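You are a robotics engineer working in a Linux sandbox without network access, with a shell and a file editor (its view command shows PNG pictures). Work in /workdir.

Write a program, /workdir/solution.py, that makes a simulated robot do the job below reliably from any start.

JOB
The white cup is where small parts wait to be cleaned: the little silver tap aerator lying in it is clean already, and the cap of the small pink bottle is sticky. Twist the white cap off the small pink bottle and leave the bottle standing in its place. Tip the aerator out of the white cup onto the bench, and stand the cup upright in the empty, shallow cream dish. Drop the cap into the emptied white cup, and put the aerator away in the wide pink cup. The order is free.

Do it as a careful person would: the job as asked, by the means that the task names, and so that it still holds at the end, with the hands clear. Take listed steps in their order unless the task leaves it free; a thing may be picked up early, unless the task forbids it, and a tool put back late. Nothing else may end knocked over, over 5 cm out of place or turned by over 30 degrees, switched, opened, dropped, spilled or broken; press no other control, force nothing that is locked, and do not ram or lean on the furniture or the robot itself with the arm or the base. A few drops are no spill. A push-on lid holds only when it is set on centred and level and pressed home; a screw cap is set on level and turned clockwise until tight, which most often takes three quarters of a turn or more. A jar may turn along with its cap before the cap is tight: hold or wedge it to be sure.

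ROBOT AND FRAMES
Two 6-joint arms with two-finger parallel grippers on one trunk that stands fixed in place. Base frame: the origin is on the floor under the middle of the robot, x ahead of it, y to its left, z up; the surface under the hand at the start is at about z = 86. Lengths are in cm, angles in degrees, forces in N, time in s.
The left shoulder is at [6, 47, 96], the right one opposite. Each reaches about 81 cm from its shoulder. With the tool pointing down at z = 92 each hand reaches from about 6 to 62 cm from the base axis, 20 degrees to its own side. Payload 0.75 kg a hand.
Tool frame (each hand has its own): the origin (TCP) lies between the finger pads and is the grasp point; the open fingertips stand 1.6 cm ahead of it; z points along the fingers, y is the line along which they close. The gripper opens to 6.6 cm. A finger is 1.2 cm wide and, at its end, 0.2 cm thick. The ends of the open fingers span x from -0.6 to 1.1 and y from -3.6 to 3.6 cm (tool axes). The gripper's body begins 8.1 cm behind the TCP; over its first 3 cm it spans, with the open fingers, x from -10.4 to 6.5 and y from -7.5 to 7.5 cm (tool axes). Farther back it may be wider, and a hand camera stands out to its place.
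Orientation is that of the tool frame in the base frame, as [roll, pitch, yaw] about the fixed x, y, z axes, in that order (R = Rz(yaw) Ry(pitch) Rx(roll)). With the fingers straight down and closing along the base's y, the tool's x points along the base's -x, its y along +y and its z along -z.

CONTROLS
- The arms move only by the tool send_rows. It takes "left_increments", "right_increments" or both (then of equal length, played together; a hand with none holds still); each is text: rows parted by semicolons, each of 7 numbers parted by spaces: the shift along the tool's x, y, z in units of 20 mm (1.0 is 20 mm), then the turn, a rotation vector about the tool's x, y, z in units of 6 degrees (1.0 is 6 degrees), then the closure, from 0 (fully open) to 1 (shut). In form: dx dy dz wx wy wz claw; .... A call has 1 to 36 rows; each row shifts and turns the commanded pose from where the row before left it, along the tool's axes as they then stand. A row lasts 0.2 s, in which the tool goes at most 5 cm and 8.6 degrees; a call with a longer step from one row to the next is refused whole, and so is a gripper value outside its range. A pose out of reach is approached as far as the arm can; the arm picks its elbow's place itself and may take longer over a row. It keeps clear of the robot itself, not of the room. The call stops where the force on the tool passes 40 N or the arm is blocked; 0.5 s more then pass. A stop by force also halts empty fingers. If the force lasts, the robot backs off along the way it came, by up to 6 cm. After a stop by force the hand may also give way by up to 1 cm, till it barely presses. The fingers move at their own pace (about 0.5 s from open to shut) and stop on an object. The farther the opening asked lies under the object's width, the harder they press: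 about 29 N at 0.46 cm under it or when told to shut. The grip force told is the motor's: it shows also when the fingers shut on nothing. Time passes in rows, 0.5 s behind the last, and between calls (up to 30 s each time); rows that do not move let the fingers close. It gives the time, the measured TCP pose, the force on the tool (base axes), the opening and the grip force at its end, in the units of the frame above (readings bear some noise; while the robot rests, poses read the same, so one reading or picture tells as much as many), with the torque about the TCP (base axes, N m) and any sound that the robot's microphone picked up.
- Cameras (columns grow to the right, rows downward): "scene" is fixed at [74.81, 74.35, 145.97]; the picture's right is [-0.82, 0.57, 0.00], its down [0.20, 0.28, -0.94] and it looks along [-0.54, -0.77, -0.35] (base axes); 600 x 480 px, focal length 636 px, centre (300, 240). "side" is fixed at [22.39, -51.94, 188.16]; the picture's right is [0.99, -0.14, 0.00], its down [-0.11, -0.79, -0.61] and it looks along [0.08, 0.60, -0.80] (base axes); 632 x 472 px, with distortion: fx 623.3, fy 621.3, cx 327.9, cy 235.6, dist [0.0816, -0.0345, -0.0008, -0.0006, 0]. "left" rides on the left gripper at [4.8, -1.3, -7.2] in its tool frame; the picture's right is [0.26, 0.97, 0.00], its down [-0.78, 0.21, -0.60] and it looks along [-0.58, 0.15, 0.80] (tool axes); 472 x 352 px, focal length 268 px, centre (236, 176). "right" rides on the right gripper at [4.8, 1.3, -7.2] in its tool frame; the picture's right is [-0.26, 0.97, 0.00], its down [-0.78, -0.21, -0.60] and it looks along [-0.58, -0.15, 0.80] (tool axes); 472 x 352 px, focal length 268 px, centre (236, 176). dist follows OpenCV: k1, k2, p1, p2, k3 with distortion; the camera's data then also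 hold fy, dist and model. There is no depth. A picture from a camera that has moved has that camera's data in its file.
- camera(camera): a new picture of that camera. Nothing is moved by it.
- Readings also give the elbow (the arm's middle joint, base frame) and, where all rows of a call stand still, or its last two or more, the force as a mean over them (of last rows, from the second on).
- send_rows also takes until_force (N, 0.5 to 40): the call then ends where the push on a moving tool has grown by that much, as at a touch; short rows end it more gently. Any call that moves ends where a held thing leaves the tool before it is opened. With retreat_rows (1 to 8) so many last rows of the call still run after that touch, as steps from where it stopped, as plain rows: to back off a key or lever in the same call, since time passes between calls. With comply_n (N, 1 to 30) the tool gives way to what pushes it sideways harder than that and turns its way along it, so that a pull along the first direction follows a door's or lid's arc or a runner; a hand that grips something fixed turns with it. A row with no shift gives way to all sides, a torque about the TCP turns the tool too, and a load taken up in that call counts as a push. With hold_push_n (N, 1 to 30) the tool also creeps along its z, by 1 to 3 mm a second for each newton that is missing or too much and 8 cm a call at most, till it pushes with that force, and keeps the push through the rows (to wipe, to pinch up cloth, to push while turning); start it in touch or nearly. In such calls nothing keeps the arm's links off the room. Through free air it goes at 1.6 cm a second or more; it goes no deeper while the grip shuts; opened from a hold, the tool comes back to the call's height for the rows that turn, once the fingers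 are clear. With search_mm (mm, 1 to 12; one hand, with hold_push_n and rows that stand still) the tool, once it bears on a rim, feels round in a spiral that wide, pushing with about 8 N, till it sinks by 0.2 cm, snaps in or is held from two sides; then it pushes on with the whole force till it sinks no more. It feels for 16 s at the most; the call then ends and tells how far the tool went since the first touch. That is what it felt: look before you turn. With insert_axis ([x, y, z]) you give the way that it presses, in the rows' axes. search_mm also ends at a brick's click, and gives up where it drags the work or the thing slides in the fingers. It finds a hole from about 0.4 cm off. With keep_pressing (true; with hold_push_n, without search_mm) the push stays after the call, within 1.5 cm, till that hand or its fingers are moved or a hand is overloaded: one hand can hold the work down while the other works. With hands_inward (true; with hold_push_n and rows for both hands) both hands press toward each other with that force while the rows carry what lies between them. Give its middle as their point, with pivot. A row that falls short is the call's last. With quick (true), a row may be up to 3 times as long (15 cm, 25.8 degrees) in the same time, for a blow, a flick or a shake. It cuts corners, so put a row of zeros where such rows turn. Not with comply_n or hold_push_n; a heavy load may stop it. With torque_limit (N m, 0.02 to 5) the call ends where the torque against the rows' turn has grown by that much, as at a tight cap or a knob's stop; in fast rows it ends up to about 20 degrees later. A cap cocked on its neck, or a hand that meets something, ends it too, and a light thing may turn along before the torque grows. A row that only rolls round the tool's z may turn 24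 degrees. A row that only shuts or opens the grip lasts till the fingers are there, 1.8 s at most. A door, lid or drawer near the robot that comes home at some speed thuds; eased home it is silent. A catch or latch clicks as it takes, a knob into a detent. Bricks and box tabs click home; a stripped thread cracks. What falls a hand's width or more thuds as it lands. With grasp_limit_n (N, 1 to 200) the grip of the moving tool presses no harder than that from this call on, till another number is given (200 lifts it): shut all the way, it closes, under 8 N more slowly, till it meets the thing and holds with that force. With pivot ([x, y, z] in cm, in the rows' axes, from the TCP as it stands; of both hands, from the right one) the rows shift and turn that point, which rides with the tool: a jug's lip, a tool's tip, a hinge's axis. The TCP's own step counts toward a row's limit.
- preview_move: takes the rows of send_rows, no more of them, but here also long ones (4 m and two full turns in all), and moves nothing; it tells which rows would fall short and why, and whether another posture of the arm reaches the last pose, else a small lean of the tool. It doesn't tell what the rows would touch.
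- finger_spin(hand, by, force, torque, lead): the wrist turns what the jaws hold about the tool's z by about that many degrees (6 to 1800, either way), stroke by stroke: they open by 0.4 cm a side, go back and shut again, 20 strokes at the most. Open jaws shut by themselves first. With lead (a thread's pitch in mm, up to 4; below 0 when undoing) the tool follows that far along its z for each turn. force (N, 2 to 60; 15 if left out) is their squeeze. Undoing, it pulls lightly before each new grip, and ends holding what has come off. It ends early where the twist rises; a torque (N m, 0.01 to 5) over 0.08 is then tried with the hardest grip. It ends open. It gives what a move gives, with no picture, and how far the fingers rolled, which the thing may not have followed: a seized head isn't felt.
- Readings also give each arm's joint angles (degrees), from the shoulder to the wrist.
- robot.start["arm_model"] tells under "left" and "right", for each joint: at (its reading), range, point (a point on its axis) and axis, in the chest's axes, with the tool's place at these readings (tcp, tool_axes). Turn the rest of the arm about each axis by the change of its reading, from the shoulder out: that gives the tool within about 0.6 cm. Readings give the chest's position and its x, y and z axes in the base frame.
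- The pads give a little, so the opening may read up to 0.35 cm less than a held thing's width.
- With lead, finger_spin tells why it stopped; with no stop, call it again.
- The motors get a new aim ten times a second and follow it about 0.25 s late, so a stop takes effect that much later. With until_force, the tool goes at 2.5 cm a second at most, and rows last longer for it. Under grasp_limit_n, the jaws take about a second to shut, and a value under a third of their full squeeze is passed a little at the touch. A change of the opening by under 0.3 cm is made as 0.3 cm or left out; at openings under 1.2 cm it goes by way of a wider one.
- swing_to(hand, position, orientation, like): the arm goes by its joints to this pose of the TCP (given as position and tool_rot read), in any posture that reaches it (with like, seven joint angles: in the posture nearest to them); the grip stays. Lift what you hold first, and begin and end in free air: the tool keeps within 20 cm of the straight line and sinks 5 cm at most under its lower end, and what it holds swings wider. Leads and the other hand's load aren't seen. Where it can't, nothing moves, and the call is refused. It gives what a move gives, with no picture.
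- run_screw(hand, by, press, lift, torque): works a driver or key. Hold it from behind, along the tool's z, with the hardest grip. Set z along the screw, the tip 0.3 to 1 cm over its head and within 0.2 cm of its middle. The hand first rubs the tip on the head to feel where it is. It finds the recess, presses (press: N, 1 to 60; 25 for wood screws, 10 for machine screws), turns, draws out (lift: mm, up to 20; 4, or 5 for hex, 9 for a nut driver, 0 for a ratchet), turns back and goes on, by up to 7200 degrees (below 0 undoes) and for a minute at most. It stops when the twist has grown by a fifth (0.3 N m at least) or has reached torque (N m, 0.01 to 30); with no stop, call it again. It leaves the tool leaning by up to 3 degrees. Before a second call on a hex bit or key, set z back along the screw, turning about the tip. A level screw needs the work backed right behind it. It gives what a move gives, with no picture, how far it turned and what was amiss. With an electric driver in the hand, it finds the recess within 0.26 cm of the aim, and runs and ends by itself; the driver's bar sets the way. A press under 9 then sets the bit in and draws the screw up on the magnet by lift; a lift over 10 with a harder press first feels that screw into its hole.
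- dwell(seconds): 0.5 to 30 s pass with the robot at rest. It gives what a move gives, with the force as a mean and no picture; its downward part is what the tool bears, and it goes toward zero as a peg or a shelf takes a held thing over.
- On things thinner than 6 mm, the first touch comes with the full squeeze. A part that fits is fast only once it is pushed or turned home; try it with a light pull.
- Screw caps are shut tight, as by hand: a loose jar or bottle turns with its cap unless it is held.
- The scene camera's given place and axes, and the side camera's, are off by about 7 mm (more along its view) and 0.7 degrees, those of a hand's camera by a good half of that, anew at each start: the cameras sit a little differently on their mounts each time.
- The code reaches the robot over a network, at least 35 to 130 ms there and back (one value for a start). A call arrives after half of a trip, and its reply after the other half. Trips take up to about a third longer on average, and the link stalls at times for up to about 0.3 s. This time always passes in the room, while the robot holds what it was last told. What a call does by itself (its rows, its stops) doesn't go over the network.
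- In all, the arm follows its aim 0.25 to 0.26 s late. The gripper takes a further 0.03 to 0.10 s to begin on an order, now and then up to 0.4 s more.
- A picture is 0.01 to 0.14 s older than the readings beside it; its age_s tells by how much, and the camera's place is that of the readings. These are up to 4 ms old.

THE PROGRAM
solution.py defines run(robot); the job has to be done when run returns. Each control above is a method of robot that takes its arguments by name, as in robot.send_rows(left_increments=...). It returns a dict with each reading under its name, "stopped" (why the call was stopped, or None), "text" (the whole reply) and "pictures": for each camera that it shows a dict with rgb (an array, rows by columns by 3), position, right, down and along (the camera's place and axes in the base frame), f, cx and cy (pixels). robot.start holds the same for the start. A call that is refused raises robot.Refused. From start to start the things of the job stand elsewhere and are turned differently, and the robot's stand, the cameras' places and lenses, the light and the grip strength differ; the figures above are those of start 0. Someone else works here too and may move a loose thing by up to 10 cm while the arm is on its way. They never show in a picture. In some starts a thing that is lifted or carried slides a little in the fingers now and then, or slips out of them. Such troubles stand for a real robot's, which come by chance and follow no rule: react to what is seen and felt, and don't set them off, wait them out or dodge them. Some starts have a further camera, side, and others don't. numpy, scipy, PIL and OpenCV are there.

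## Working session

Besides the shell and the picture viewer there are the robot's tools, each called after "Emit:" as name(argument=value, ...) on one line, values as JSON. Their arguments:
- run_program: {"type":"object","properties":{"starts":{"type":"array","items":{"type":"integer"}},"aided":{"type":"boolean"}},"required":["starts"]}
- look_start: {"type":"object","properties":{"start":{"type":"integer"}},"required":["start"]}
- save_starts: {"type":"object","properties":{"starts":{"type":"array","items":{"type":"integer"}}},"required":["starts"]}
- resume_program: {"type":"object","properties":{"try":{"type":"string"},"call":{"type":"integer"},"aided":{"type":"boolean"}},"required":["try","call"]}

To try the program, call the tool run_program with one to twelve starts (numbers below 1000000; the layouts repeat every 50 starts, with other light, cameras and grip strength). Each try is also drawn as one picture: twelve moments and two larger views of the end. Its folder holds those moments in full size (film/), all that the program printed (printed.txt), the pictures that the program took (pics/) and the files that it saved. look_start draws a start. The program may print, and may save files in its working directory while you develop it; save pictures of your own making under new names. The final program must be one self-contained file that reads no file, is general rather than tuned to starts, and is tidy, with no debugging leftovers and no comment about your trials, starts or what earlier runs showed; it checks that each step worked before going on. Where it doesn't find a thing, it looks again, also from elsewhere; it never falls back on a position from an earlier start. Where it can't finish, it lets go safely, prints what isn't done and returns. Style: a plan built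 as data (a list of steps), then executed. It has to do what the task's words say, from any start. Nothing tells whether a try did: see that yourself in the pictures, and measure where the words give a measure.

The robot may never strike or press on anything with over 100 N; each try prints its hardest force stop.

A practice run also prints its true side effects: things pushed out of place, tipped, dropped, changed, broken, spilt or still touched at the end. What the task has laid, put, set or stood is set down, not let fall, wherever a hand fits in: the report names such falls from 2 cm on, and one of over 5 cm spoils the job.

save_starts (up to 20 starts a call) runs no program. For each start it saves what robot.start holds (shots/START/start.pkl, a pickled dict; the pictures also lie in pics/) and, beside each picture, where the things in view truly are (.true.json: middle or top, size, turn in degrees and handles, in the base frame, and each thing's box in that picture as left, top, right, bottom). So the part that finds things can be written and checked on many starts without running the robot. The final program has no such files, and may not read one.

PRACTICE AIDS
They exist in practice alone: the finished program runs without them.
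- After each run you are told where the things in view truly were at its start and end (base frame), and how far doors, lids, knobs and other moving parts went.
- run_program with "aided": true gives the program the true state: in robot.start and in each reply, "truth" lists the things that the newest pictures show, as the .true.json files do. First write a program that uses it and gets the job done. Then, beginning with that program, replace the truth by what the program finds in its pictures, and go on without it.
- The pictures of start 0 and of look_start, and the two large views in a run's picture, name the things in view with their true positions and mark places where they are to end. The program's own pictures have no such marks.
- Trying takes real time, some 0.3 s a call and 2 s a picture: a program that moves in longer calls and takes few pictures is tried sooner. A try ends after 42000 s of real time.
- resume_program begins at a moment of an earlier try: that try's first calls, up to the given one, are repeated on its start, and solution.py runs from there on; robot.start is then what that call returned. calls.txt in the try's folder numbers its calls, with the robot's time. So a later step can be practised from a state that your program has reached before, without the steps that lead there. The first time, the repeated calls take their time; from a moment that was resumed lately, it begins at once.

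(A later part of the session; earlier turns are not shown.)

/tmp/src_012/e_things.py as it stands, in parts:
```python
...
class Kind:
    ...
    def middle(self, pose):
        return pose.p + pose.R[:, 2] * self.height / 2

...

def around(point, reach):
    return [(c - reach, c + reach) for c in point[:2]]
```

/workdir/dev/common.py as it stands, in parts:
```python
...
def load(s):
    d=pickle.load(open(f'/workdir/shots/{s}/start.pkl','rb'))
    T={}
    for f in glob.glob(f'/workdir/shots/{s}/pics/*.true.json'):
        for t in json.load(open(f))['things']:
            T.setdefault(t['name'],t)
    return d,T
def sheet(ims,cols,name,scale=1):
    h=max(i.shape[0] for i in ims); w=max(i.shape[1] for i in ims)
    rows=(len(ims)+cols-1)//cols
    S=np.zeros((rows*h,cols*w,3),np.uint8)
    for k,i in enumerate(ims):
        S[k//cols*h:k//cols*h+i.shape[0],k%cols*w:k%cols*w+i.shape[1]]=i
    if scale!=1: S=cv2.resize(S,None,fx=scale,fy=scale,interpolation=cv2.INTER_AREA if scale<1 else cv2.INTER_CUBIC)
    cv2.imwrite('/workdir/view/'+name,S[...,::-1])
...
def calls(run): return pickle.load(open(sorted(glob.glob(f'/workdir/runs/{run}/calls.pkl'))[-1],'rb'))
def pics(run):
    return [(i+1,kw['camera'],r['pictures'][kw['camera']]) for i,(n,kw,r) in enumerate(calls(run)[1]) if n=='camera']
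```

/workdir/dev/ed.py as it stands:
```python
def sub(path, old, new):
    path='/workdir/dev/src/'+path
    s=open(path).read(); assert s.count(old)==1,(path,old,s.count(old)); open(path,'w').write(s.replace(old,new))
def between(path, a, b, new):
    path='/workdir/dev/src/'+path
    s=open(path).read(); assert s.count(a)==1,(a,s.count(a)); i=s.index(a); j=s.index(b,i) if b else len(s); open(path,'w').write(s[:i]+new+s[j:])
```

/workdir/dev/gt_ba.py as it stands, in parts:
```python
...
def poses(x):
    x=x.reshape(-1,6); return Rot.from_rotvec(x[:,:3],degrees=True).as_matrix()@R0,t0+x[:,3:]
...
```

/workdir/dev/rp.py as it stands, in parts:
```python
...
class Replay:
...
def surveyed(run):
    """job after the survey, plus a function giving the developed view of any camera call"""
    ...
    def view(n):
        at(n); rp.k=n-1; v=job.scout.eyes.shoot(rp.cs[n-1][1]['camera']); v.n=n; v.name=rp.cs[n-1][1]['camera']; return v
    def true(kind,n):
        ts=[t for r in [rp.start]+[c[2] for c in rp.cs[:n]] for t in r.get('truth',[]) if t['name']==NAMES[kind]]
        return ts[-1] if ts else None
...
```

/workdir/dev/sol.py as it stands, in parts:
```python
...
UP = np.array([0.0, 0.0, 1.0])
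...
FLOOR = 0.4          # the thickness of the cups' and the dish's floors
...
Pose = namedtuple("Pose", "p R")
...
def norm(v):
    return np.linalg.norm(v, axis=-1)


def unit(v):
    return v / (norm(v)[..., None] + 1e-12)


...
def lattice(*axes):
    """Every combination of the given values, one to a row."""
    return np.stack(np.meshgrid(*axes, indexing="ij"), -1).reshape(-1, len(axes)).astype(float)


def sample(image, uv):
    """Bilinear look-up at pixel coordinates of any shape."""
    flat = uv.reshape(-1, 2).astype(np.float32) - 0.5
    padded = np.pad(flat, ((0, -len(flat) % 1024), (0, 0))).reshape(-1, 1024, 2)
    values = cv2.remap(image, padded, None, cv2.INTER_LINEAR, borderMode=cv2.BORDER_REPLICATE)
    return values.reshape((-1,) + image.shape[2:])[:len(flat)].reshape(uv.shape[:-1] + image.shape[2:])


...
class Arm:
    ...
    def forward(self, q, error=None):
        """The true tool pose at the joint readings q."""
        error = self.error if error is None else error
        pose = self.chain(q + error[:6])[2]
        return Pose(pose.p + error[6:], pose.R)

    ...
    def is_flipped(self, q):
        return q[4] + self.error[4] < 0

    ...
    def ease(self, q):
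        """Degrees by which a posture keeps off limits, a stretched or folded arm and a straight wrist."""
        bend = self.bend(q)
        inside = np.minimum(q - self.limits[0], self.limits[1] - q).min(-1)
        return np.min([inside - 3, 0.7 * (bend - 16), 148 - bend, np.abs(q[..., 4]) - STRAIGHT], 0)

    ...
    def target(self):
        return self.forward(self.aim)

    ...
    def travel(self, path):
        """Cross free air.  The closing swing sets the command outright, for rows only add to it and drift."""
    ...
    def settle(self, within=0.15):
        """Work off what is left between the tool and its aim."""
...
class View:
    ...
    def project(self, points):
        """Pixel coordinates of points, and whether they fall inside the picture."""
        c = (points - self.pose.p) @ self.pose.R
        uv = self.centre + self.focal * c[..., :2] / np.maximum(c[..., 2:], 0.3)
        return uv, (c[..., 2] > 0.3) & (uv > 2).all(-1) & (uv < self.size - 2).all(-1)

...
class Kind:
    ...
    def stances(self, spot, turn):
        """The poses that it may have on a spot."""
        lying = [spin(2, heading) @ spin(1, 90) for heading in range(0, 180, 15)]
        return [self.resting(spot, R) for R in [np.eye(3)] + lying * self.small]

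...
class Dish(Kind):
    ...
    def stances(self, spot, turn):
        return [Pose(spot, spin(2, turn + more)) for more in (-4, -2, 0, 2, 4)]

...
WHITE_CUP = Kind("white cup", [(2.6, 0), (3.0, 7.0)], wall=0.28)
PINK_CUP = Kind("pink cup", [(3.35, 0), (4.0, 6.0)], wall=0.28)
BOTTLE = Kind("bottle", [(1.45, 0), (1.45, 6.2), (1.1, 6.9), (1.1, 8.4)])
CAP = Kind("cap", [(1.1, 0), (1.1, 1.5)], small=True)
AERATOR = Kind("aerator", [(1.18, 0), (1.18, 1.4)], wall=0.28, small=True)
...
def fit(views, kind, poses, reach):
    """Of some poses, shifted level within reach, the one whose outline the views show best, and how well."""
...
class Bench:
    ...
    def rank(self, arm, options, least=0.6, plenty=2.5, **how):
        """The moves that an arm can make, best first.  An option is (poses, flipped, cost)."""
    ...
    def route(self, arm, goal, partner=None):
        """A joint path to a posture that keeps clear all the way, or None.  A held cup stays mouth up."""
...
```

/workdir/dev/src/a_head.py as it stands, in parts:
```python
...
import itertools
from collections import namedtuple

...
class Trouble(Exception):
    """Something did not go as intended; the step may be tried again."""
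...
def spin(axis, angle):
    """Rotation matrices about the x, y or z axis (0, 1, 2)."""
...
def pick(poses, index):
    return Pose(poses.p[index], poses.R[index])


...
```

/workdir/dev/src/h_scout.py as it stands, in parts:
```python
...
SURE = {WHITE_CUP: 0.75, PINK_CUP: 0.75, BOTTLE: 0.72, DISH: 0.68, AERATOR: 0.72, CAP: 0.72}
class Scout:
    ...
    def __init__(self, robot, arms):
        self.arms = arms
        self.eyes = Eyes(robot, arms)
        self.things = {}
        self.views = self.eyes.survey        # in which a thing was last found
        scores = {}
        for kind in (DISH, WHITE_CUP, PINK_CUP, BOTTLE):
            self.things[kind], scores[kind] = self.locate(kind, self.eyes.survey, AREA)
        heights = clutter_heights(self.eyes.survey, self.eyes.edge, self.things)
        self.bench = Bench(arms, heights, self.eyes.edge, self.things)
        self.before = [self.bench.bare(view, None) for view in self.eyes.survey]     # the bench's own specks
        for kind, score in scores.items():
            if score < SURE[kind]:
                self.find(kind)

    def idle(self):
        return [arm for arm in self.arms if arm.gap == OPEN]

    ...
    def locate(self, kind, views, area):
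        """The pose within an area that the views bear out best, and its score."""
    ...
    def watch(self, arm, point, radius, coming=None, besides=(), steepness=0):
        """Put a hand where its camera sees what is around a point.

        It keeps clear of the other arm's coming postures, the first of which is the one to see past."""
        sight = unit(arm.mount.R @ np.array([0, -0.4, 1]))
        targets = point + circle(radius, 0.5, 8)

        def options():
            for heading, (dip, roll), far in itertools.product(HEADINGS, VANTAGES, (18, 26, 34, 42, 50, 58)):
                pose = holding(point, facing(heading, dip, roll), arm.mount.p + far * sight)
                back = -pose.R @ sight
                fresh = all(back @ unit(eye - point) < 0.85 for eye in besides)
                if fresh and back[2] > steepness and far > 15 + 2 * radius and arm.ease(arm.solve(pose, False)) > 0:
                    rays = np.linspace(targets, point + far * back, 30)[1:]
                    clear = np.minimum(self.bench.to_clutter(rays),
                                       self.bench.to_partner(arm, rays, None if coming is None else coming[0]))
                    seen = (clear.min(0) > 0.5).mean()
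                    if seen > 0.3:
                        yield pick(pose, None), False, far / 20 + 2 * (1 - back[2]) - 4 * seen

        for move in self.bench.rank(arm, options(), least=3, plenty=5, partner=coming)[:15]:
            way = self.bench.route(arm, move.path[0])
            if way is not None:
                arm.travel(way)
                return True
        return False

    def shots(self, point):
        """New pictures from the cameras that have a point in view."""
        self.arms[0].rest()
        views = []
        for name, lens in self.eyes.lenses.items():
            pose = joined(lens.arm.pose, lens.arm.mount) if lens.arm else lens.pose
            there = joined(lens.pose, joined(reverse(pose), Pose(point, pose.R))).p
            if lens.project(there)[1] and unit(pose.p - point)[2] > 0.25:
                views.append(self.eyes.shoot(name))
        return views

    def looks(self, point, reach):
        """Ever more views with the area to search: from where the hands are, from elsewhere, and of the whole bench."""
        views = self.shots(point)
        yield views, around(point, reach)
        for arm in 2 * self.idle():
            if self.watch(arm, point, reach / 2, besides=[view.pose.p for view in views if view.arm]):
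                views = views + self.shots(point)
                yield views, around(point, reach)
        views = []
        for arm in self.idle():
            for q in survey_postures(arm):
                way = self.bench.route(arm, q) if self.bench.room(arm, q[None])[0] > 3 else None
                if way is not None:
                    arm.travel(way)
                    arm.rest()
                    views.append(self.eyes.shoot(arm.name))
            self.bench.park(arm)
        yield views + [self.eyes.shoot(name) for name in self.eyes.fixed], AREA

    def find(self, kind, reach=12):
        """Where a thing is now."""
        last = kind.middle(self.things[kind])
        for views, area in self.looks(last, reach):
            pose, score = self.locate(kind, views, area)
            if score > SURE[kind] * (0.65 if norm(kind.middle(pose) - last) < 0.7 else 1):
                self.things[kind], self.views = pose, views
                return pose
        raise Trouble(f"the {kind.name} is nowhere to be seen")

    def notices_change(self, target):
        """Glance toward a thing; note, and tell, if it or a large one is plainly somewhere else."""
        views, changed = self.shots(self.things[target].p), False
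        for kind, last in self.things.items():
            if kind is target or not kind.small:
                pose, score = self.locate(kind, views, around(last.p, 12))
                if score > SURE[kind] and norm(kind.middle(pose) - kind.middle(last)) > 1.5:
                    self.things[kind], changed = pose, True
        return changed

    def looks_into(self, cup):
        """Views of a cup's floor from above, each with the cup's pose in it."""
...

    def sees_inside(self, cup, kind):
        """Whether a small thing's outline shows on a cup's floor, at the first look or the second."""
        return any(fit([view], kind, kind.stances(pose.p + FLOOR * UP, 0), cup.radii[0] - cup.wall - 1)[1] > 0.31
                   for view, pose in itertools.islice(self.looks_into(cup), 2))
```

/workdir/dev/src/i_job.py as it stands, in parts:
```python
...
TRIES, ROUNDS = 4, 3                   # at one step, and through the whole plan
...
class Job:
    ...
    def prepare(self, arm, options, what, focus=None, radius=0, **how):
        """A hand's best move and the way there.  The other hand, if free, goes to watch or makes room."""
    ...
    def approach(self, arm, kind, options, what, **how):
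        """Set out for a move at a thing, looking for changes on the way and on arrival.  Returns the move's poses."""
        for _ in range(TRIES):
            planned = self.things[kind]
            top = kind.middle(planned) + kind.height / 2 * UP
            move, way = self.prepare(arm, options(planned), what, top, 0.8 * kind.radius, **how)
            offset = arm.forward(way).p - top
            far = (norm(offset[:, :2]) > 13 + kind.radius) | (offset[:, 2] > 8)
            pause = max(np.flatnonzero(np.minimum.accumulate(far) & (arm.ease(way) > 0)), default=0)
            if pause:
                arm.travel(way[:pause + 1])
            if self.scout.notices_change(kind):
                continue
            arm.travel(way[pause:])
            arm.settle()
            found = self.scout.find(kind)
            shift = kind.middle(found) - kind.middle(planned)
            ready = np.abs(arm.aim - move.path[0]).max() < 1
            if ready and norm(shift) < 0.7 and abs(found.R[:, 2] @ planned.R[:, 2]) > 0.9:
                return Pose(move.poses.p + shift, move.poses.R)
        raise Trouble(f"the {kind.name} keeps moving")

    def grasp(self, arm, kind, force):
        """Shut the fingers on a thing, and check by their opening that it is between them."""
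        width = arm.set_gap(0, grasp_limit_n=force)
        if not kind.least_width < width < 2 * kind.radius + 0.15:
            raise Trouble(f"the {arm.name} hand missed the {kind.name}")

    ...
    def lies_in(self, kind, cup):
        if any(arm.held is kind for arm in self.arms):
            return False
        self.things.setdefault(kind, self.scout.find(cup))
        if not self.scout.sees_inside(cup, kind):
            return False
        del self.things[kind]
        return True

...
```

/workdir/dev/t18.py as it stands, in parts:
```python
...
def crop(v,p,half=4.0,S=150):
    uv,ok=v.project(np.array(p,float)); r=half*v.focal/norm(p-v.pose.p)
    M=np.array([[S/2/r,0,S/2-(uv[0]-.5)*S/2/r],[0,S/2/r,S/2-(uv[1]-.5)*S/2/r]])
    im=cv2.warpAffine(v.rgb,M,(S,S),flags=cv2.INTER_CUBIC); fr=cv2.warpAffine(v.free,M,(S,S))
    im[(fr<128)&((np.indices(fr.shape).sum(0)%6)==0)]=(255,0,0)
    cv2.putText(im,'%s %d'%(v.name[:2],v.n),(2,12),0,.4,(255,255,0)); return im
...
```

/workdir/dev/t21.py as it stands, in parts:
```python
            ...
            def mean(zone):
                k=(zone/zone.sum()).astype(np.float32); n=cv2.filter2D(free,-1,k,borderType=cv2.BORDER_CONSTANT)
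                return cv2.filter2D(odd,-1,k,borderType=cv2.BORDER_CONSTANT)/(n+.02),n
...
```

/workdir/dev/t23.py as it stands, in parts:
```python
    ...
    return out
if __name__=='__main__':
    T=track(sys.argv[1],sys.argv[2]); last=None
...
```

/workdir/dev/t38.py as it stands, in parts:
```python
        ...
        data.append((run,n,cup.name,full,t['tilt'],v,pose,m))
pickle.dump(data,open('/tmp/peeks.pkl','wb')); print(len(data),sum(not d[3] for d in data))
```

```bash
cd /workdir/dev; cat off.py | head -30; cat > t39.py <<'EOF'
from off import *
D=pickle.load(open('/tmp/peeks.pkl','rb'))
def floorview(v,pose,cup,S=110,half=3.6):
    g=np.linspace(-half,half,S); P=lattice(g,g,[FLOOR+0.7]).reshape(S,S,3)+pose.p
    return sample(v.rgb,v.project(P)[0])
if __name__=='__main__':
    ims=[]
    for run,n,cn,full,tilt,v,pose,m in sorted(D,key=lambda d:(d[2],d[3])):
        cup,kind=(PINK_CUP,AERATOR) if cn=='pink cup' else (WHITE_CUP,CAP)
        im=floorview(v,pose,cup).copy()
        s=fit([v],kind,kind.stances(pose.p+FLOOR*UP,0),cup.radii[0]-cup.wall-1)[1]
        cv2.putText(im,'%s %.2f'%(run[9:],s),(1,10),0,.35,(0,0,255) if full else (255,0,0)); ims.append(im)
    sheet(ims,12,'a.png')
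EOF
python3 t39.py
```

```text
"""offline harness: rebuild arms/views/calibration from a logged run"""
import importlib, pickle, sys, os, subprocess, types
subprocess.run('cat src/*.py > sol.$$ && mv sol.$$ sol.py', shell=True, cwd='/workdir/dev')
import sol
from sol import *
from common import load, sheet, calls, ring, poly
np.set_printoptions(precision=2, suppress=True, linewidth=200)
class Stub:
    def __init__(s, start): s.start = start
def rebuild(run, upto=None, fixed=('scene','side')):
    start, cs = calls(run)
    robot = Stub(start); arms = {n: Arm(robot, n) for n in ('left', 'right')}
    views = []
    for name in fixed:
        if name in start['pictures']:
            p = start['pictures'][name]; v = View(p, camera_pose(p)); v.given = v.pose; v.call = 0; views.append(v)
    pics = {n: [] for n in arms}
    for k, (n, kw, r) in enumerate(cs[:upto]):
        if n == 'camera':
            c = kw['camera']
            if c in arms:
                v = View(r['pictures'][c], None, arms[c]); v.call = k+1; views.append(v)
                if len(pics[c]) < 6: pics[c].append((r['pictures'][c], arms[c].reading))
        elif 'left_position' in r:
            for a in arms.values(): a.reading = r
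    for n, a in arms.items():
        a.reading = pics[n][-1][1]; a.mount = fit_mount(a, [p for p, _ in pics[n]])
    cal = Calibration(list(arms.values()))
    for v in views:
        v.pose = cal.expected(v); cal.add(v, list(cal.views), 6)
```

View /workdir/view/a.png

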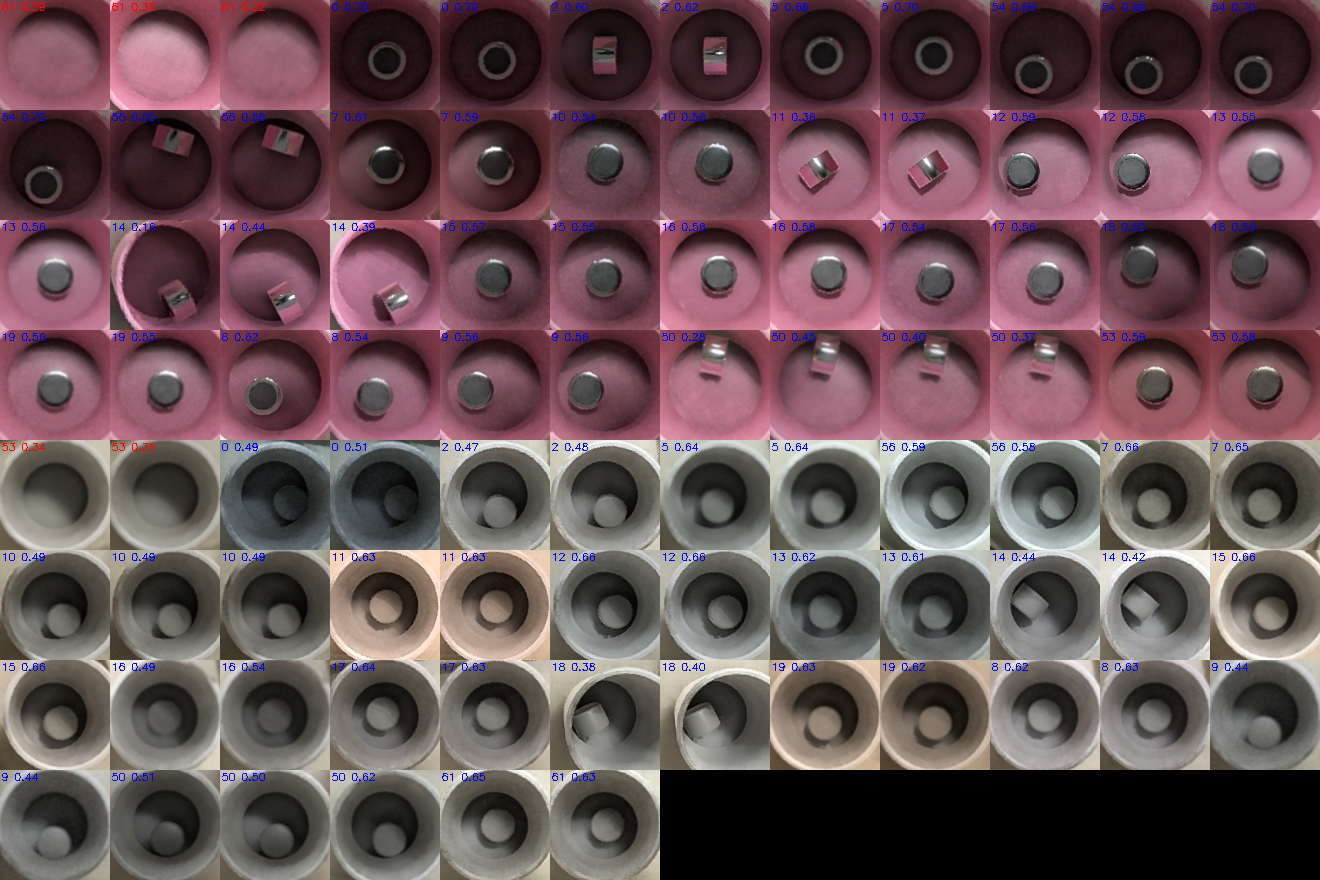

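```bash
cd /workdir/dev; cat > t40.py <<'EOF'
from t39 import *
def crisp(view,cup,pose,margin=0.35,s1=1.0,s2=2.0,pc=93):
    r=cup.radii[0]-cup.wall-margin
    g=np.arange(-4,4,0.08); S=len(g)
    P=lattice(g,g,[FLOOR]).reshape(S,S,3)
    eye=view.pose.p-pose.p
    at_rim=P+(eye-P)*((cup.height-FLOOR)/(eye[2]-FLOOR))
    ok=(norm(P[...,:2])<r)&(norm(at_rim[...,:2])<cup.radius-cup.wall-margin)
    logs=np.log(sample(view.rgb,view.project(P+pose.p)[0]).astype(np.float32)+8).mean(-1)
    d=np.abs(cv2.GaussianBlur(logs,(0,0),s1)-cv2.GaussianBlur(logs,(0,0),s2))
    return np.percentile(d[ok],pc), np.median(d[ok]), ok.mean(), d*ok
ims=[]
for s1,s2 in((1,2),(1.5,3)):
  for cn in('pink cup','white cup'):
    cup=PINK_CUP if cn=='pink cup' else WHITE_CUP
    R=[(d[3],d[0][9:],crisp(d[5],cup,d[6],s1=s1,s2=s2)) for d in sorted(D,key=lambda d:d[3]) if d[2]==cn]
    print(s1,cn,'empty',[(n,round(1000*r[0]),round(1000*r[1],1)) for f,n,r in R if not f],'full',sorted([(round(1000*r[0]),n,round(1000*float(r[1]),1)) for f,n,r in R if f])[:10])
    if s1==1: ims+=[np.dstack([np.clip(r[3]*6000,0,255).astype(np.uint8)]*3) for f,n,r in R]
sheet(ims,13,'a.png')
EOF
python3 t40.py
```

```text
1 pink cup empty [('61', 21, np.float32(4.7)), ('61', 27, np.float32(5.3)), ('61', 22, np.float32(4.6))] full [(49, '50', 6.3), (53, '50', 6.4), (55, '50', 7.1), (56, '50', 6.5), (61, '14', 9.2), (63, '9', 11.3), (65, '9', 11.2), (70, '8', 11.1), (72, '19', 11.2), (73, '13', 10.3)]
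1 white cup empty [('53', 21, np.float32(7.0)), ('53', 22, np.float32(7.1))] full [(71, '16', 17.5), (71, '16', 18.2), (94, '0', 21.6), (95, '0', 19.8), (100, '5', 19.5), (102, '13', 23.4), (102, '18', 12.5), (103, '5', 19.3), (103, '9', 13.7), (104, '50', 13.5)]
1.5 pink cup empty [('61', 38, np.float32(6.7)), ('61', 51, np.float32(7.4)), ('61', 40, np.float32(6.9))] full [(69, '50', 10.2), (74, '9', 18.9), (76, '14', 17.1), (76, '50', 9.8), (78, '9', 18.2), (79, '50', 9.5), (79, '50', 9.9), (79, '8', 21.5), (84, '13', 22.6), (86, '13', 22.2)]
1.5 white cup empty [('53', 54, np.float32(14.8)), ('53', 45, np.float32(14.8))] full [(98, '16', 29.6), (107, '16', 28.3), (118, '0', 35.7), (120, '0', 32.6), (121, '18', 26.3), (122, '18', 25.7), (134, '56', 36.9), (135, '8', 49.0), (138, '13', 44.3), (140, '8', 51.2)]
```

View /workdir/view/a.png

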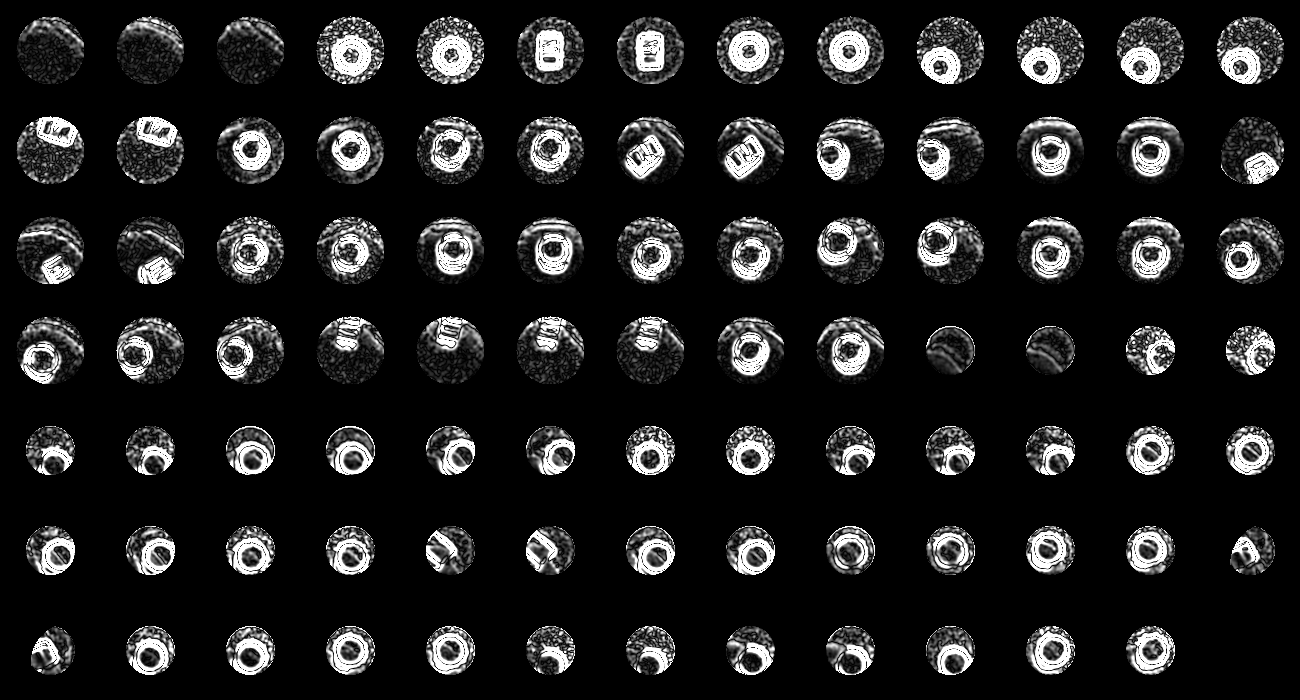

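```bash
cd /workdir/dev; cat > t41.py <<'EOF'
# empty cup floors in any hand picture
from rp import *
import glob
out=[]
for d in sorted(glob.glob('/workdir/runs/01[12]_start*')):
    run=os.path.basename(d)
    job,view=surveyed(run)
    V=[(v,1) for v in job.scout.eyes.survey if v.arm]
    for n,c,p in pics(run):
        if n>job.after and c in('left','right'): V.append((None,n))
    for v,n in V:
        for cup,kind in((PINK_CUP,AERATOR),(WHITE_CUP,CAP)):
            if cup is WHITE_CUP and n==1: continue
            c=np.array(job.true(cup,n)['centre'])
            if any(t and norm(np.array(t['centre'][:2])-c[:2])<4.5 for t in (job.true(AERATOR,n),job.true(CAP,n))): continue
            if cup is WHITE_CUP and c[2]>90.2: continue
            if v is None:
                r=calls(run)[1][n-1][2] if 0 else None
            w=v or view(n)
            if unit(w.pose.p-c)[2]<0.9 or not w.project(c)[1] or norm(w.pose.p-c)>50: continue
            pose,m=fit([w],cup,[Pose(c-cup.height/2*UP,np.eye(3))],1.2)
            if m<.25: continue
            w=copy.copy(w); w.arm=None; w.edges={}; w.cues={}
            out.append((run,n,cup.name,False,0,w,pose,m))
pickle.dump(out,open('/tmp/peeks0.pkl','wb')); print(len(out))
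EOF
time python3 t41.py
```

```text
107
real	3m3.451s
user	3m55.770s
sys	0m3.264s
```

```bash
cd /workdir/dev; cat > t40.py <<'EOF'
from t39 import *
E=pickle.load(open('/tmp/peeks0.pkl','rb'))
def crisp(view,cup,pose,margin=0.4,s1=1.0,s2=2.0,pc=96):
    r=cup.radii[0]-cup.wall-margin
    g=np.arange(-4,4,0.08); S=len(g)
    P=lattice(g,g,[FLOOR]).reshape(S,S,3)
    eye=view.pose.p-pose.p
    at_rim=P+(eye-P)*((cup.height-FLOOR)/(eye[2]-FLOOR))
    uv=view.project(P+pose.p)[0]
    fl=(norm(P[...,:2])<r)
    ok=fl&(norm(at_rim[...,:2])<cup.radius-cup.wall-margin)&(sample(view.free,uv)>250)
    if ok.sum()<50: return 0,0,0,ok*0.
    logs=np.log(sample(view.rgb,uv).astype(np.float32)+8).mean(-1)
    d=np.abs(cv2.GaussianBlur(logs,(0,0),s1)-cv2.GaussianBlur(logs,(0,0),s2))
    return float(np.percentile(d[ok],pc)), float(np.median(d[ok])), ok.sum()/fl.sum(), d*ok
ims=[]
for s1,s2,pc in((1,2,96),(1,2,92),(0.7,1.4,96),(1,1.5,96)):
  for cn in('pink cup','white cup'):
    cup=PINK_CUP if cn=='pink cup' else WHITE_CUP
    R=[(d[3],d[0][9:],crisp(d[5],cup,d[6],s1=s1,s2=s2,pc=pc),d) for d in D+E if d[2]==cn]
    R=[r for r in R if r[2][2]>0.5]
    f=lambda full:sorted([(round(1000*r[0]),n,round(1000*r[1])) for fu,n,r,_ in R if fu==full])
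    print(s1,s2,pc,cn,len(f(False)),'empty',f(False)[-6:],'full',f(True)[:6])
    if (s1,s2,pc)==(1,2,96):
        for fu,n,r,d in sorted([r for r in R if not r[0]],key=lambda r:-r[2][0])[:12]:
            im=floorview(d[5],d[6],cup).copy(); cv2.putText(im,'%s %d'%(n,1000*r[0]),(1,10),0,.35,(255,0,0)); ims.append(im)
sheet(ims,12,'a.png')
EOF
python3 t40.py
```

```text
1 2 96 pink cup 81 empty [(38, '54', 6), (38, '56', 4), (45, '10', 7), (47, '18', 5), (49, '17', 5), (51, '11', 5)] full [(80, '50', 6), (88, '50', 6), (88, '50', 7), (92, '50', 6), (96, '13', 11), (96, '9', 11)]
1 2 96 white cup 7 empty [(20, '16', 5), (21, '53', 7), (21, '8', 6), (22, '17', 7), (22, '53', 7), (29, '11', 8)] full [(82, '16', 17), (82, '16', 18), (104, '0', 21), (109, '0', 19), (110, '5', 18), (115, '5', 18)]
1 2 92 pink cup 81 empty [(27, '14', 5), (27, '54', 5), (30, '10', 7), (30, '11', 5), (32, '18', 5), (35, '17', 5)] full [(43, '50', 6), (47, '50', 6), (49, '50', 6), (49, '50', 7), (55, '14', 9), (55, '9', 11)]
1 2 92 white cup 7 empty [(16, '14', 6), (18, '17', 7), (18, '53', 7), (18, '8', 6), (19, '53', 7), (24, '11', 8)] full [(64, '16', 17), (69, '16', 18), (81, '0', 19), (82, '0', 21), (95, '18', 12), (95, '5', 18)]
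0.7 1.4 96 pink cup 81 empty [(24, '54', 4), (26, '54', 4), (27, '10', 5), (30, '17', 4), (30, '18', 4), (36, '11', 4)] full [(58, '50', 4), (62, '50', 5), (68, '50', 5), (68, '50', 6), (76, '14', 6), (78, '19', 7)]
0.7 1.4 96 white cup 7 empty [(13, '14', 4), (13, '53', 4), (14, '53', 4), (15, '8', 4), (16, '17', 4), (21, '11', 6)] full [(58, '16', 10), (59, '16', 11), (78, '5', 9), (79, '5', 10), (83, '9', 10), (86, '50', 9)]
1 1.5 96 pink cup 81 empty [(19, '54', 3), (19, '56', 2), (22, '10', 4), (23, '18', 3), (24, '17', 3), (27, '11', 3)] full [(41, '50', 3), (44, '50', 3), (46, '50', 3), (46, '50', 4), (53, '14', 4), (54, '19', 5)]
1 1.5 96 white cup 7 empty [(9, '16', 2), (10, '53', 3), (11, '17', 3), (11, '53', 3), (11, '8', 3), (15, '11', 4)] full [(42, '16', 8), (43, '16', 9), (57, '5', 8), (59, '5', 8), (60, '0', 11), (62, '50', 7)]
```

View /workdir/view/a.png

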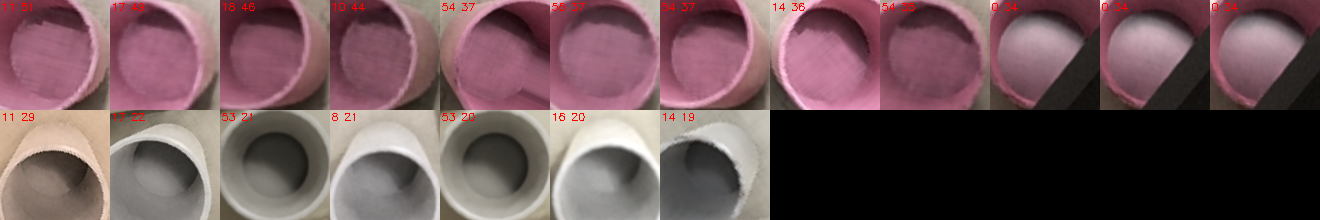

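```bash
cd /workdir/dev; grep -n -A28 'stand_cup' /workdir/runs/014_start50/out.txt | head -70 | cut -c1-170; for s in 58 59 68; do echo; grep -n -A16 'FAULT' /workdir/runs/014_start$s/out.txt | cut -c1-170; done
```

```text
23:[102] == stand_cup 
24-[102]  plan right: stand the white cup in the dish room 1.9 q [ 55.  43.  77. 106. -66. -60.] at [ 51.1 -11.1  91. ]
25-[109]   locate dish 2 views [ 51.43 -10.84  86.  ] [0.91] err [0.53 0.06 0.  ] tilt 0 @109
26-[109]   locate pink cup 2 views [33.35 10.99 86.  ] [1.11] err [0.25 0.09 0.  ] tilt 0 @109
27-[109]   locate bottle 2 views [35.3  -0.05 86.  ] [1.16] err [ 0.3  -0.05  0.2 ] tilt 0 @109
28-[109]   glance dish False
29-[121]   locate dish 2 views [41.82 -5.35 86.  ] [0.27] err [-9.08  5.55  0.  ] tilt 0 @121
30-[157]   locate dish 9 views [74.21 47.96 86.  ] [0.37] err [23.31 58.86  0.  ] tilt 0 @157
31-[157] TROUBLE the dish is nowhere to be seen
32-[157] == recover 
33-[158] -- stands_in_dish [] False
34:[158] == stand_cup 
35-[158]  plan right: stand the white cup in the dish room 1.9 q [ 55.  43.  77. 106. -66. -60.] at [ 51.1 -11.1  91. ]
36-[163]   locate dish 2 views [52.35 -4.51 86.  ] [0.29] err [1.45 6.39 0.  ] tilt 0 @163
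37-[163]   locate pink cup 2 views [33.38 10.87 86.  ] [1.11] err [ 0.28 -0.03  0.  ] tilt 0 @163
38-[163]   locate bottle 2 views [35.21 -0.05 86.  ] [1.15] err [ 0.21 -0.05  0.2 ] tilt 0 @163
39-[163]   glance dish False
40-[169]   locate dish 2 views [52.43 -4.51 86.  ] [0.29] err [1.53 6.39 0.  ] tilt 0 @169
41-[205]   locate dish 9 views [74.22 48.03 86.  ] [0.37] err [23.32 58.93  0.  ] tilt 0 @205
42-[205] TROUBLE the dish is nowhere to be seen
43-[205] == recover 
44-[206] -- stands_in_dish [] False
45:[206] == stand_cup 
46-[206]  plan right: stand the white cup in the dish room 1.9 q [ 55.  43.  77. 106. -66. -60.] at [ 51.1 -11.1  91. ]
47-[211]   locate dish 2 views [54.04 -9.19 86.  ] [0.31] err [3.14 1.71 0.  ] tilt 0 @211
48-[211]   locate pink cup 2 views [33.38 10.87 86.  ] [1.09] err [ 0.28 -0.03  0.  ] tilt 0 @211
49-[211]   locate bottle 2 views [35.25 -0.05 86.  ] [1.16] err [ 0.25 -0.05  0.2 ] tilt 0 @211
50-[211]   glance dish False
51-[223]   locate dish 2 views [54.11 -8.91 86.  ] [0.29] err [3.21 1.99 0.  ] tilt 0 @223
52-[229]   locate dish 4 views [52.55 -3.51 86.  ] [0.18] err [1.65 7.39 0.  ] tilt 0 @229
53-[265]   locate dish 9 views [74.14 47.95 86.  ] [0.38] err [23.24 58.85  0.  ] tilt 0 @265
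54-[265] TROUBLE the dish is nowhere to be seen
55-[265] == recover 
56-[266] -- stands_in_dish [] False
57:[266] == stand_cup 
58-[266]  plan right: stand the white cup in the dish room 1.9 q [ 55.  43.  77. 106. -66. -60.] at [ 51.1 -11.1  91. ]
59-[271]   locate dish 2 views [54.4  -7.15 86.  ] [0.29] err [3.5  3.75 0.  ] tilt 0 @271
60-[271]   locate pink cup 2 views [33.39 10.79 86.  ] [1.09] err [ 0.29 -0.11  0.  ] tilt 0 @271
61-[271]   locate bottle 2 views [35.26 -0.09 86.  ] [1.16] err [ 0.26 -0.09  0.2 ] tilt 0 @271
62-[271]   glance dish False
63-[277]   locate dish 2 views [54.47 -7.03 86.  ] [0.27] err [3.57 3.87 0.  ] tilt 0 @277
64-[313]   locate dish 9 views [72.08 49.87 86.  ] [0.4] err [21.18 60.77  0.  ] tilt 0 @313
65-[313] TROUBLE the dish is nowhere to be seen
66-[313] == recover 
67-[314] -- stands_in_dish [] False
68-[314] == set_down 
69-[314]  plan right: set down the white cup room 1.6 q [ 36.  18. 127. -68. -49.  39.] at [31.1 -9.2 90.6]
70-[325]  let go white cup at [30.88 -9.05 89.56] w 5.38
71-[330]   locate aerator 1 views [ 35.83 -32.93  87.18] [0.67] err [0.02 0.15 0.08] tilt 90 @330
72-[330] == pick_up right aerator
73-[330]  plan right: pick up the aerator room 1.9 q [  25.    6.  119.    3.   56. -134.] at [ 35.6 -32.1  88. ]
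74-[341]   locate dish 3 views [ 51.41 -10.82  86.  ] [0.73] err [0.51 0.08 0.  ] tilt 0 @341
75-[341]   locate pink cup 3 views [33.31 10.91 86.  ] [1.26] err [0.21 0.01 0.  ] tilt 0 @341
76-[341]   locate bottle 3 views [35.19  0.09 86.  ] [1.25] err [0.19 0.09 0.2 ] tilt 0 @341
77-[341]   locate aerator 3 views [ 36.28 -33.22  87.18] [0.89] err [ 0.28 -0.12  0.08] tilt 90 @341
78-[341]   locate white cup 3 views [31.27 -9.2  86.  ] [1.11] err [0.27 0.   0.  ] tilt 0 @341
79-[341]   glance aerator False
80-[352]   locate aerator 3 views [ 36.28 -33.15  87.18] [0.85] err [ 0.28 -0.05  0.08] tilt 90 @352
81-[363]  grasp 1.33 14.0 miss [-0.13  0.07 -0.16]
82-[364] == set_down 
83-[364]  plan right: set down the aerator room 1.5 q [63. 38. 67.  3. 76. 64.] at [28.5  0.  87.9]
84-[372]  let go aerator at [28.04  0.16 87.39] w 1.33
85-[375] == pick_up left aerator
--
170:[654] == stand_cup 
171-[654] == take_cup 
172-[654]  plan right: take the white cup room 1.9 q [ 79.  30. 104. 109. -73. -42.] at [31.1 -9.3 90.7]
173-[663]   locate dish 2 views [ 51.41 -10.74  86.  ] [0.74] err [0.51 0.16 0.  ] tilt 0 @663
174-[663]   locate pink cup 2 views [33.12 11.11 86.  ] [0.93] err [0.22 0.11 0.  ] tilt 0 @663
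175-[663]   locate bottle 2 views [35.13  0.31 86.  ] [0.87] err [0.13 0.51 0.2 ] tilt 0 @663

21:[98] FAULT: dropping white cup at [ 52.58 -38.27  93.06]
22-[99] !! send_rows injected drop None None | clock: 199.1 left_position: [29.77, 47.11, 115.88] left_tool_rot: [-179.9, -0.6, -179.8] left_ft_force: [3.5, -0.1, 0.3] le
23-[99] TROUBLE the right arm was stopped: injected drop
24-[99] == recover 
25-[107]   locate aerator 4 views [ 37.6  -48.72  86.  ] [0.75] err [-0.1  -0.02 -0.4 ] tilt 90 @107
26-[107] -- is_tipped_out [] True
27-[107] == stand_cup 
28-[107]  plan right: stand the white cup in the dish room 1.7 q [ 36.  22. 119.  45. -33. -29.] at [ 53.  -23.1  91.1]
29-[113]   locate dish 3 views [ 53.35 -22.88  86.  ] [0.96] err [0.25 0.02 0.  ] tilt 0 @113
30-[113]   locate pink cup 3 views [44.86  0.03 86.  ] [1.35] err [0.06 0.03 0.  ] tilt 0 @113
31-[113]   locate bottle 3 views [ 39.9  -10.09  86.  ] [1.08] err [-0.1  -0.09  0.2 ] tilt 0 @113
32-[113]   glance dish False
33-[130]   locate dish 3 views [ 53.43 -23.11  86.  ] [0.57] err [ 0.33 -0.21  0.  ] tilt 0 @130
34-[133]  let go white cup at [ 53.41 -22.98  89.53] w 5.3
35-[139]   locate white cup 3 views [ 56.07 -23.23  86.4 ] [0.27] err [-1.33 -0.73  0.7 ] tilt 87 @139
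36-[146]   locate white cup 6 views [ 50.94 -21.74  86.4 ] [0.33] err [-6.46  0.76  0.7 ] tilt 87 @146
37-[156]   locate white cup 10 views [ 58.82 -22.63  86.4 ] [0.25] err [ 1.42 -0.13  0.7 ] tilt 87 @156

25:[108] FAULT: dropping white cup at [ 48.03 -30.53  91.7 ]
26-[109] !! send_rows injected drop None None | clock: 225.6 left_position: [43.67, -7.27, 107.74] left_tool_rot: [157.8, -42.1, -21.9] left_ft_force: [-1.7, 1.8, 1.5] le
27-[109] TROUBLE the right arm was stopped: injected drop
28-[109] == recover 
29-[125]   locate white cup 3 views [ 57.41 -43.5   86.  ] [0.29] err [  2.31 -14.7    0.7 ] tilt 87 @125
30-[132]   locate white cup 7 views [ 58.67 -43.57  86.  ] [0.3] err [  3.57 -14.77   0.7 ] tilt 87 @132
31-[139]   locate white cup 11 views [ 54.19 -29.    86.  ] [0.28] err [-0.91 -0.2   0.7 ] tilt 87 @139
32-[147]   locate white cup 15 views [ 54.19 -28.96  86.  ] [0.28] err [-0.91 -0.16  0.7 ] tilt 87 @147
33-[155]   locate white cup 19 views [ 54.19 -29.01  86.  ] [0.27] err [-0.91 -0.21  0.7 ] tilt 87 @155
34-[228]   locate white cup 18 views [73.39 46.07 86.  ] [0.49] err [18.29 74.87  0.7 ] tilt 87 @228
35-[228] TROUBLE the white cup is nowhere to be seen
36-[228] == recover 
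37-[232]   locate white cup 3 views [ 55.44 -28.45  86.  ] [0.28] err [0.34 0.35 0.7 ] tilt 87 @232
38-[239]   locate white cup 7 views [ 54.34 -28.98  86.  ] [0.27] err [-0.76 -0.18  0.7 ] tilt 87 @239
39-[246]   locate white cup 11 views [ 54.23 -28.94  86.  ] [0.28] err [-0.87 -0.14  0.7 ] tilt 87 @246
40-[254]   locate white cup 15 views [ 54.27 -28.9   86.  ] [0.29] err [-0.83 -0.1   0.7 ] tilt 87 @254
41-[262]   locate white cup 19 views [ 54.23 -28.94  86.  ] [0.27] err [-0.87 -0.14  0.7 ] tilt 87 @262

21:[85] FAULT: dropping white cup at [ 48.1  -18.83  88.76]
22-[86] !! send_rows injected drop None None | clock: 171.7 left_position: [29.93, 47.1, 115.75] left_tool_rot: [-180.0, -0.7, -179.9] left_ft_force: [5.4, 0.8, 3.3] left
23-[86] TROUBLE the right arm was stopped: injected drop
24-[86] == recover 
25-[97]   locate white cup 2 views [ 60.95 -21.56  86.  ] [0.46] err [18.35 -4.96  0.8 ] tilt 87 @97
26-[103]   locate white cup 5 views [ 60.94 -21.56  86.  ] [0.49] err [18.34 -4.96  0.8 ] tilt 87 @103
27-[109]   locate white cup 8 views [ 60.79 -21.56  86.  ] [0.47] err [18.19 -4.96  0.8 ] tilt 87 @109
28-[115]   locate white cup 11 views [ 60.8  -21.56  86.  ] [0.45] err [18.2  -4.96  0.8 ] tilt 87 @115
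29-[121]   locate white cup 14 views [ 60.8  -21.56  86.  ] [0.44] err [18.2  -4.96  0.8 ] tilt 87 @121
30-[192]   locate white cup 17 views [76.11 45.49 86.  ] [0.49] err [33.51 62.09  0.8 ] tilt 87 @192
31-[192] TROUBLE the white cup is nowhere to be seen
32-[192] == recover 
33-[192] -- is_tipped_out [] False
34-[192] == tip_out 
35-[192] == take_cup 
36-[192]  plan right: take the white cup room 2.6 q [  39.   29.   81.  -12.   73. -160.] at [ 44.8 -20.6  89.4]
37-[200]   locate dish 3 views [58.28 -8.19 86.  ] [0.78] err [ 0.68 -0.29  0.  ] tilt 0 @200
```

```bash
cd /workdir/dev; cp -r src /tmp/src_014; cat > /tmp/e1.py <<'EOF'
import sys; sys.path.insert(0,'/workdir/dev')
from ed import *
sub('e_things.py','''def around(point, reach):''','''def floor_detail(view, cup, pose):
    """How crisp the edges are that a view shows on a cup's floor.  Shadows and grain give little."""
    span = np.arange(-4, 4, 0.08)
    floor = lattice(span, span, [FLOOR]).reshape(len(span), len(span), 3)
    eye = view.pose.p - pose.p
    mouth = floor + (eye - floor) * (cup.height - FLOOR) / (eye[2] - FLOOR)
    uv = view.project(pose.p + floor)[0]
    out = np.maximum(norm(floor[..., :2]) - cup.radii[0], norm(mouth[..., :2]) - cup.radius)
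    seen = (out < -cup.wall - 0.4) & (sample(view.free, uv) > 250)
    light = np.log(sample(view.rgb, uv) + np.float32(8)).mean(-1)
    detail = np.abs(cv2.GaussianBlur(light, (0, 0), 1) - cv2.GaussianBlur(light, (0, 0), 2))
    return np.percentile(detail[seen], 96) if seen.sum() > 500 else 0


def around(point, reach):''')
between('h_scout.py','    def sees_inside(',None,'''    def sees_inside(self, cup):
        """Whether something shows on a cup's floor, at the first look or the second."""
        return any(floor_detail(view, cup, pose) > 0.06 for view, pose in itertools.islice(self.looks_into(cup), 2))


''')
sub('i_job.py','sees_inside(cup, kind)','sees_inside(cup)')
between('h_scout.py','        for move in self.bench.rank(arm, options(), least=3','    def shots(','''        return self.shift(arm, options(), coming)

    def step_aside(self, arm, point):
        """Take a loaded hand up and away from a point that it may hide."""
        def options():
            for turn, rise in itertools.product((-40, -25, 0, 25, 40), (4, 10, 16)):
                swivel = spin(2, turn)
                place = arm.shoulder + swivel @ (arm.target.p - arm.shoulder) + rise * UP
                yield (pick(Pose(place, swivel @ arm.target.R), None), arm.is_flipped(arm.aim),
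                       -min(norm(place - point), 25) / 5)

        return norm(arm.target.p - point) < 20 and self.shift(arm, options())

    def shift(self, arm, options, coming=None):
        """Take a hand to the best of some poses in free air; tells whether there was a way."""
        for move in self.bench.rank(arm, options, least=3, plenty=5, partner=coming)[:15]:
            way = self.bench.route(arm, move.path[0])
            if way is not None:
                arm.travel(way)
                return True
        return False

''')
sub('h_scout.py','''        for arm in 2 * self.idle():
''','''        if any(self.step_aside(arm, point) for arm in self.arms if arm.held):
            views = self.shots(point)
            yield views, around(point, reach)
        for arm in 2 * self.idle():
''')
between('h_scout.py','    def find(self','    def notices_change','''    def find(self, kind, reach=12):
        """Where a thing is now.  After two searches in vain it gets no more than a look."""
        last = kind.middle(self.things[kind])
        for views, area in itertools.islice(self.looks(last, reach), 1 if self.missed[kind] > 1 else None):
            pose, score = self.locate(kind, views, area)
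            if score > SURE[kind] * (0.65 if norm(kind.middle(pose) - last) < 0.7 else 1):
                self.things[kind], self.views, self.missed[kind] = pose, views, 0
                return pose
        self.missed[kind] += 1
        raise Trouble(f"the {kind.name} is nowhere to be seen")

''')
sub('h_scout.py','''        scores = {}
''','''        self.missed = Counter()              # searches in vain since then
        scores = {}
''')
sub('a_head.py','from collections import namedtuple','from collections import Counter, namedtuple')
between('i_job.py','''        for _ in range(TRIES):
            planned''','    def grasp(','''        hidden = False
        for _ in range(TRIES):
            planned = self.things[kind]
            top = kind.middle(planned) + kind.height / 2 * UP
            move, way = self.prepare(arm, options(planned), what, top, 0.8 * kind.radius, **how)
            offset = arm.forward(way).p - top
            far = (norm(offset[:, :2]) > 13 + kind.radius) | (offset[:, 2] > 8)
            pause = max(np.flatnonzero(np.minimum.accumulate(far) & (arm.ease(way) > 0)), default=0)
            if pause:
                arm.travel(way[:pause + 1])
            if self.scout.notices_change(kind):
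                continue
            arm.travel(way[pause:])
            arm.settle()
            if hidden:
                self.scout.notices_change(kind)
            else:
                self.scout.find(kind)
            found = self.things[kind]
            shift = kind.middle(found) - kind.middle(planned)
            hidden = norm(shift) < 0.7 and abs(found.R[:, 2] @ planned.R[:, 2]) > 0.9
            if hidden and np.abs(arm.aim - move.path[0]).max() < 1:
                return Pose(move.poses.p + shift, move.poses.R)
        raise Trouble(f"the {kind.name} keeps moving")

''')
EOF
python3 /tmp/e1.py; ls -la /workdir/runs/014_start*/calls.pkl; tail -c 300 src/h_scout.py; head -3 src/i_job.py
```

```text
-rw-r--r-- 1 agent agent 109575537 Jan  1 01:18 /workdir/runs/014_start50/calls.pkl
-rw-r--r-- 1 agent agent  66971323 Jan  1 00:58 /workdir/runs/014_start53/calls.pkl
-rw-r--r-- 1 agent agent 770562456 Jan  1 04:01 /workdir/runs/014_start58/calls.pkl
-rw-r--r-- 1 agent agent 792429295 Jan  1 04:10 /workdir/runs/014_start59/calls.pkl
-rw-r--r-- 1 agent agent  75906951 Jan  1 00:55 /workdir/runs/014_start61/calls.pkl
-rw-r--r-- 1 agent agent 252547357 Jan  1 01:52 /workdir/runs/014_start68/calls.pkl
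     if match > 0.25:
                    yield view, seen

    def sees_inside(self, cup):
        """Whether something shows on a cup's floor, at the first look or the second."""
        return any(floor_detail(view, cup, pose) > 0.06 for view, pose in itertools.islice(self.looks_into(cup), 2))


# ----------------------------------------------------------------------------- the work

PAD = np.array([0.3, 0.0, 0.3])        # where the fingers take the cup, in the tool frame
```

```bash
cd /workdir/dev; python3 - <<'EOF'
import pickle
for s in (58,59,68):
    f=f'/workdir/runs/014_start{s}/calls.pkl'; a,c=pickle.load(open(f,'rb')); pickle.dump((a,c[:245]),open(f,'wb'))
EOF
cat > t42.py <<'EOF'
from rp import *
from t18 import crop
out=[];ims=[]
for run,first in(('014_start58',136),('014_start59',110),('014_start68',87)):
    job,view=surveyed(run)
    G=[g for g in job.groups if g[0]>first and g[0]<160][:6]
    t=job.true(WHITE_CUP,G[2][-1]); print(run,G,{k:t[k] for k in t if k!='box'})
    V=[view(n) for g in G[:3] for n in g][:8]
    for v in V:
        ims.append(crop(v,np.array(t['centre']),7,150))
    ims+= [ims[0]*0]*(8-len(V))
    for v in V:
        w=copy.copy(v); w.rgb=np.dstack([v.cues['white']]*3); ims.append(crop(w,np.array(t['centre']),7,150))
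    ims+= [ims[0]*0]*(8-len(V))
sheet(ims,8,'a.png')
EOF
python3 t42.py
```

```text
014_start58 [[137, 138, 139], [144, 145, 146], [153, 154, 155, 156]] {'name': 'rinsing cup', 'centre': [57.4, -22.5, 89.2], 'size': [6.0, 6.0, 7.0], 'yaw': -84.0, 'tilt': 87, 'foot_top_z': [84.8, 93.6]}
014_start59 [[123, 124, 125], [129, 130, 131, 132], [136, 137, 138, 139], [144, 145, 146, 147], [152, 153, 154, 155]] {'name': 'rinsing cup', 'centre': [55.1, -28.8, 88.8], 'size': [6.0, 6.0, 7.0], 'yaw': 105.0, 'tilt': 87, 'foot_top_z': [84.3, 93.2]}
014_start68 [[96, 97], [101, 102, 103], [107, 108, 109], [113, 114, 115], [119, 120, 121], [125]] {'name': 'rinsing cup', 'centre': [42.6, -16.6, 88.7], 'size': [6.0, 6.0, 7.0], 'yaw': -76.0, 'tilt': 87, 'foot_top_z': [85.0, 92.5]}
```

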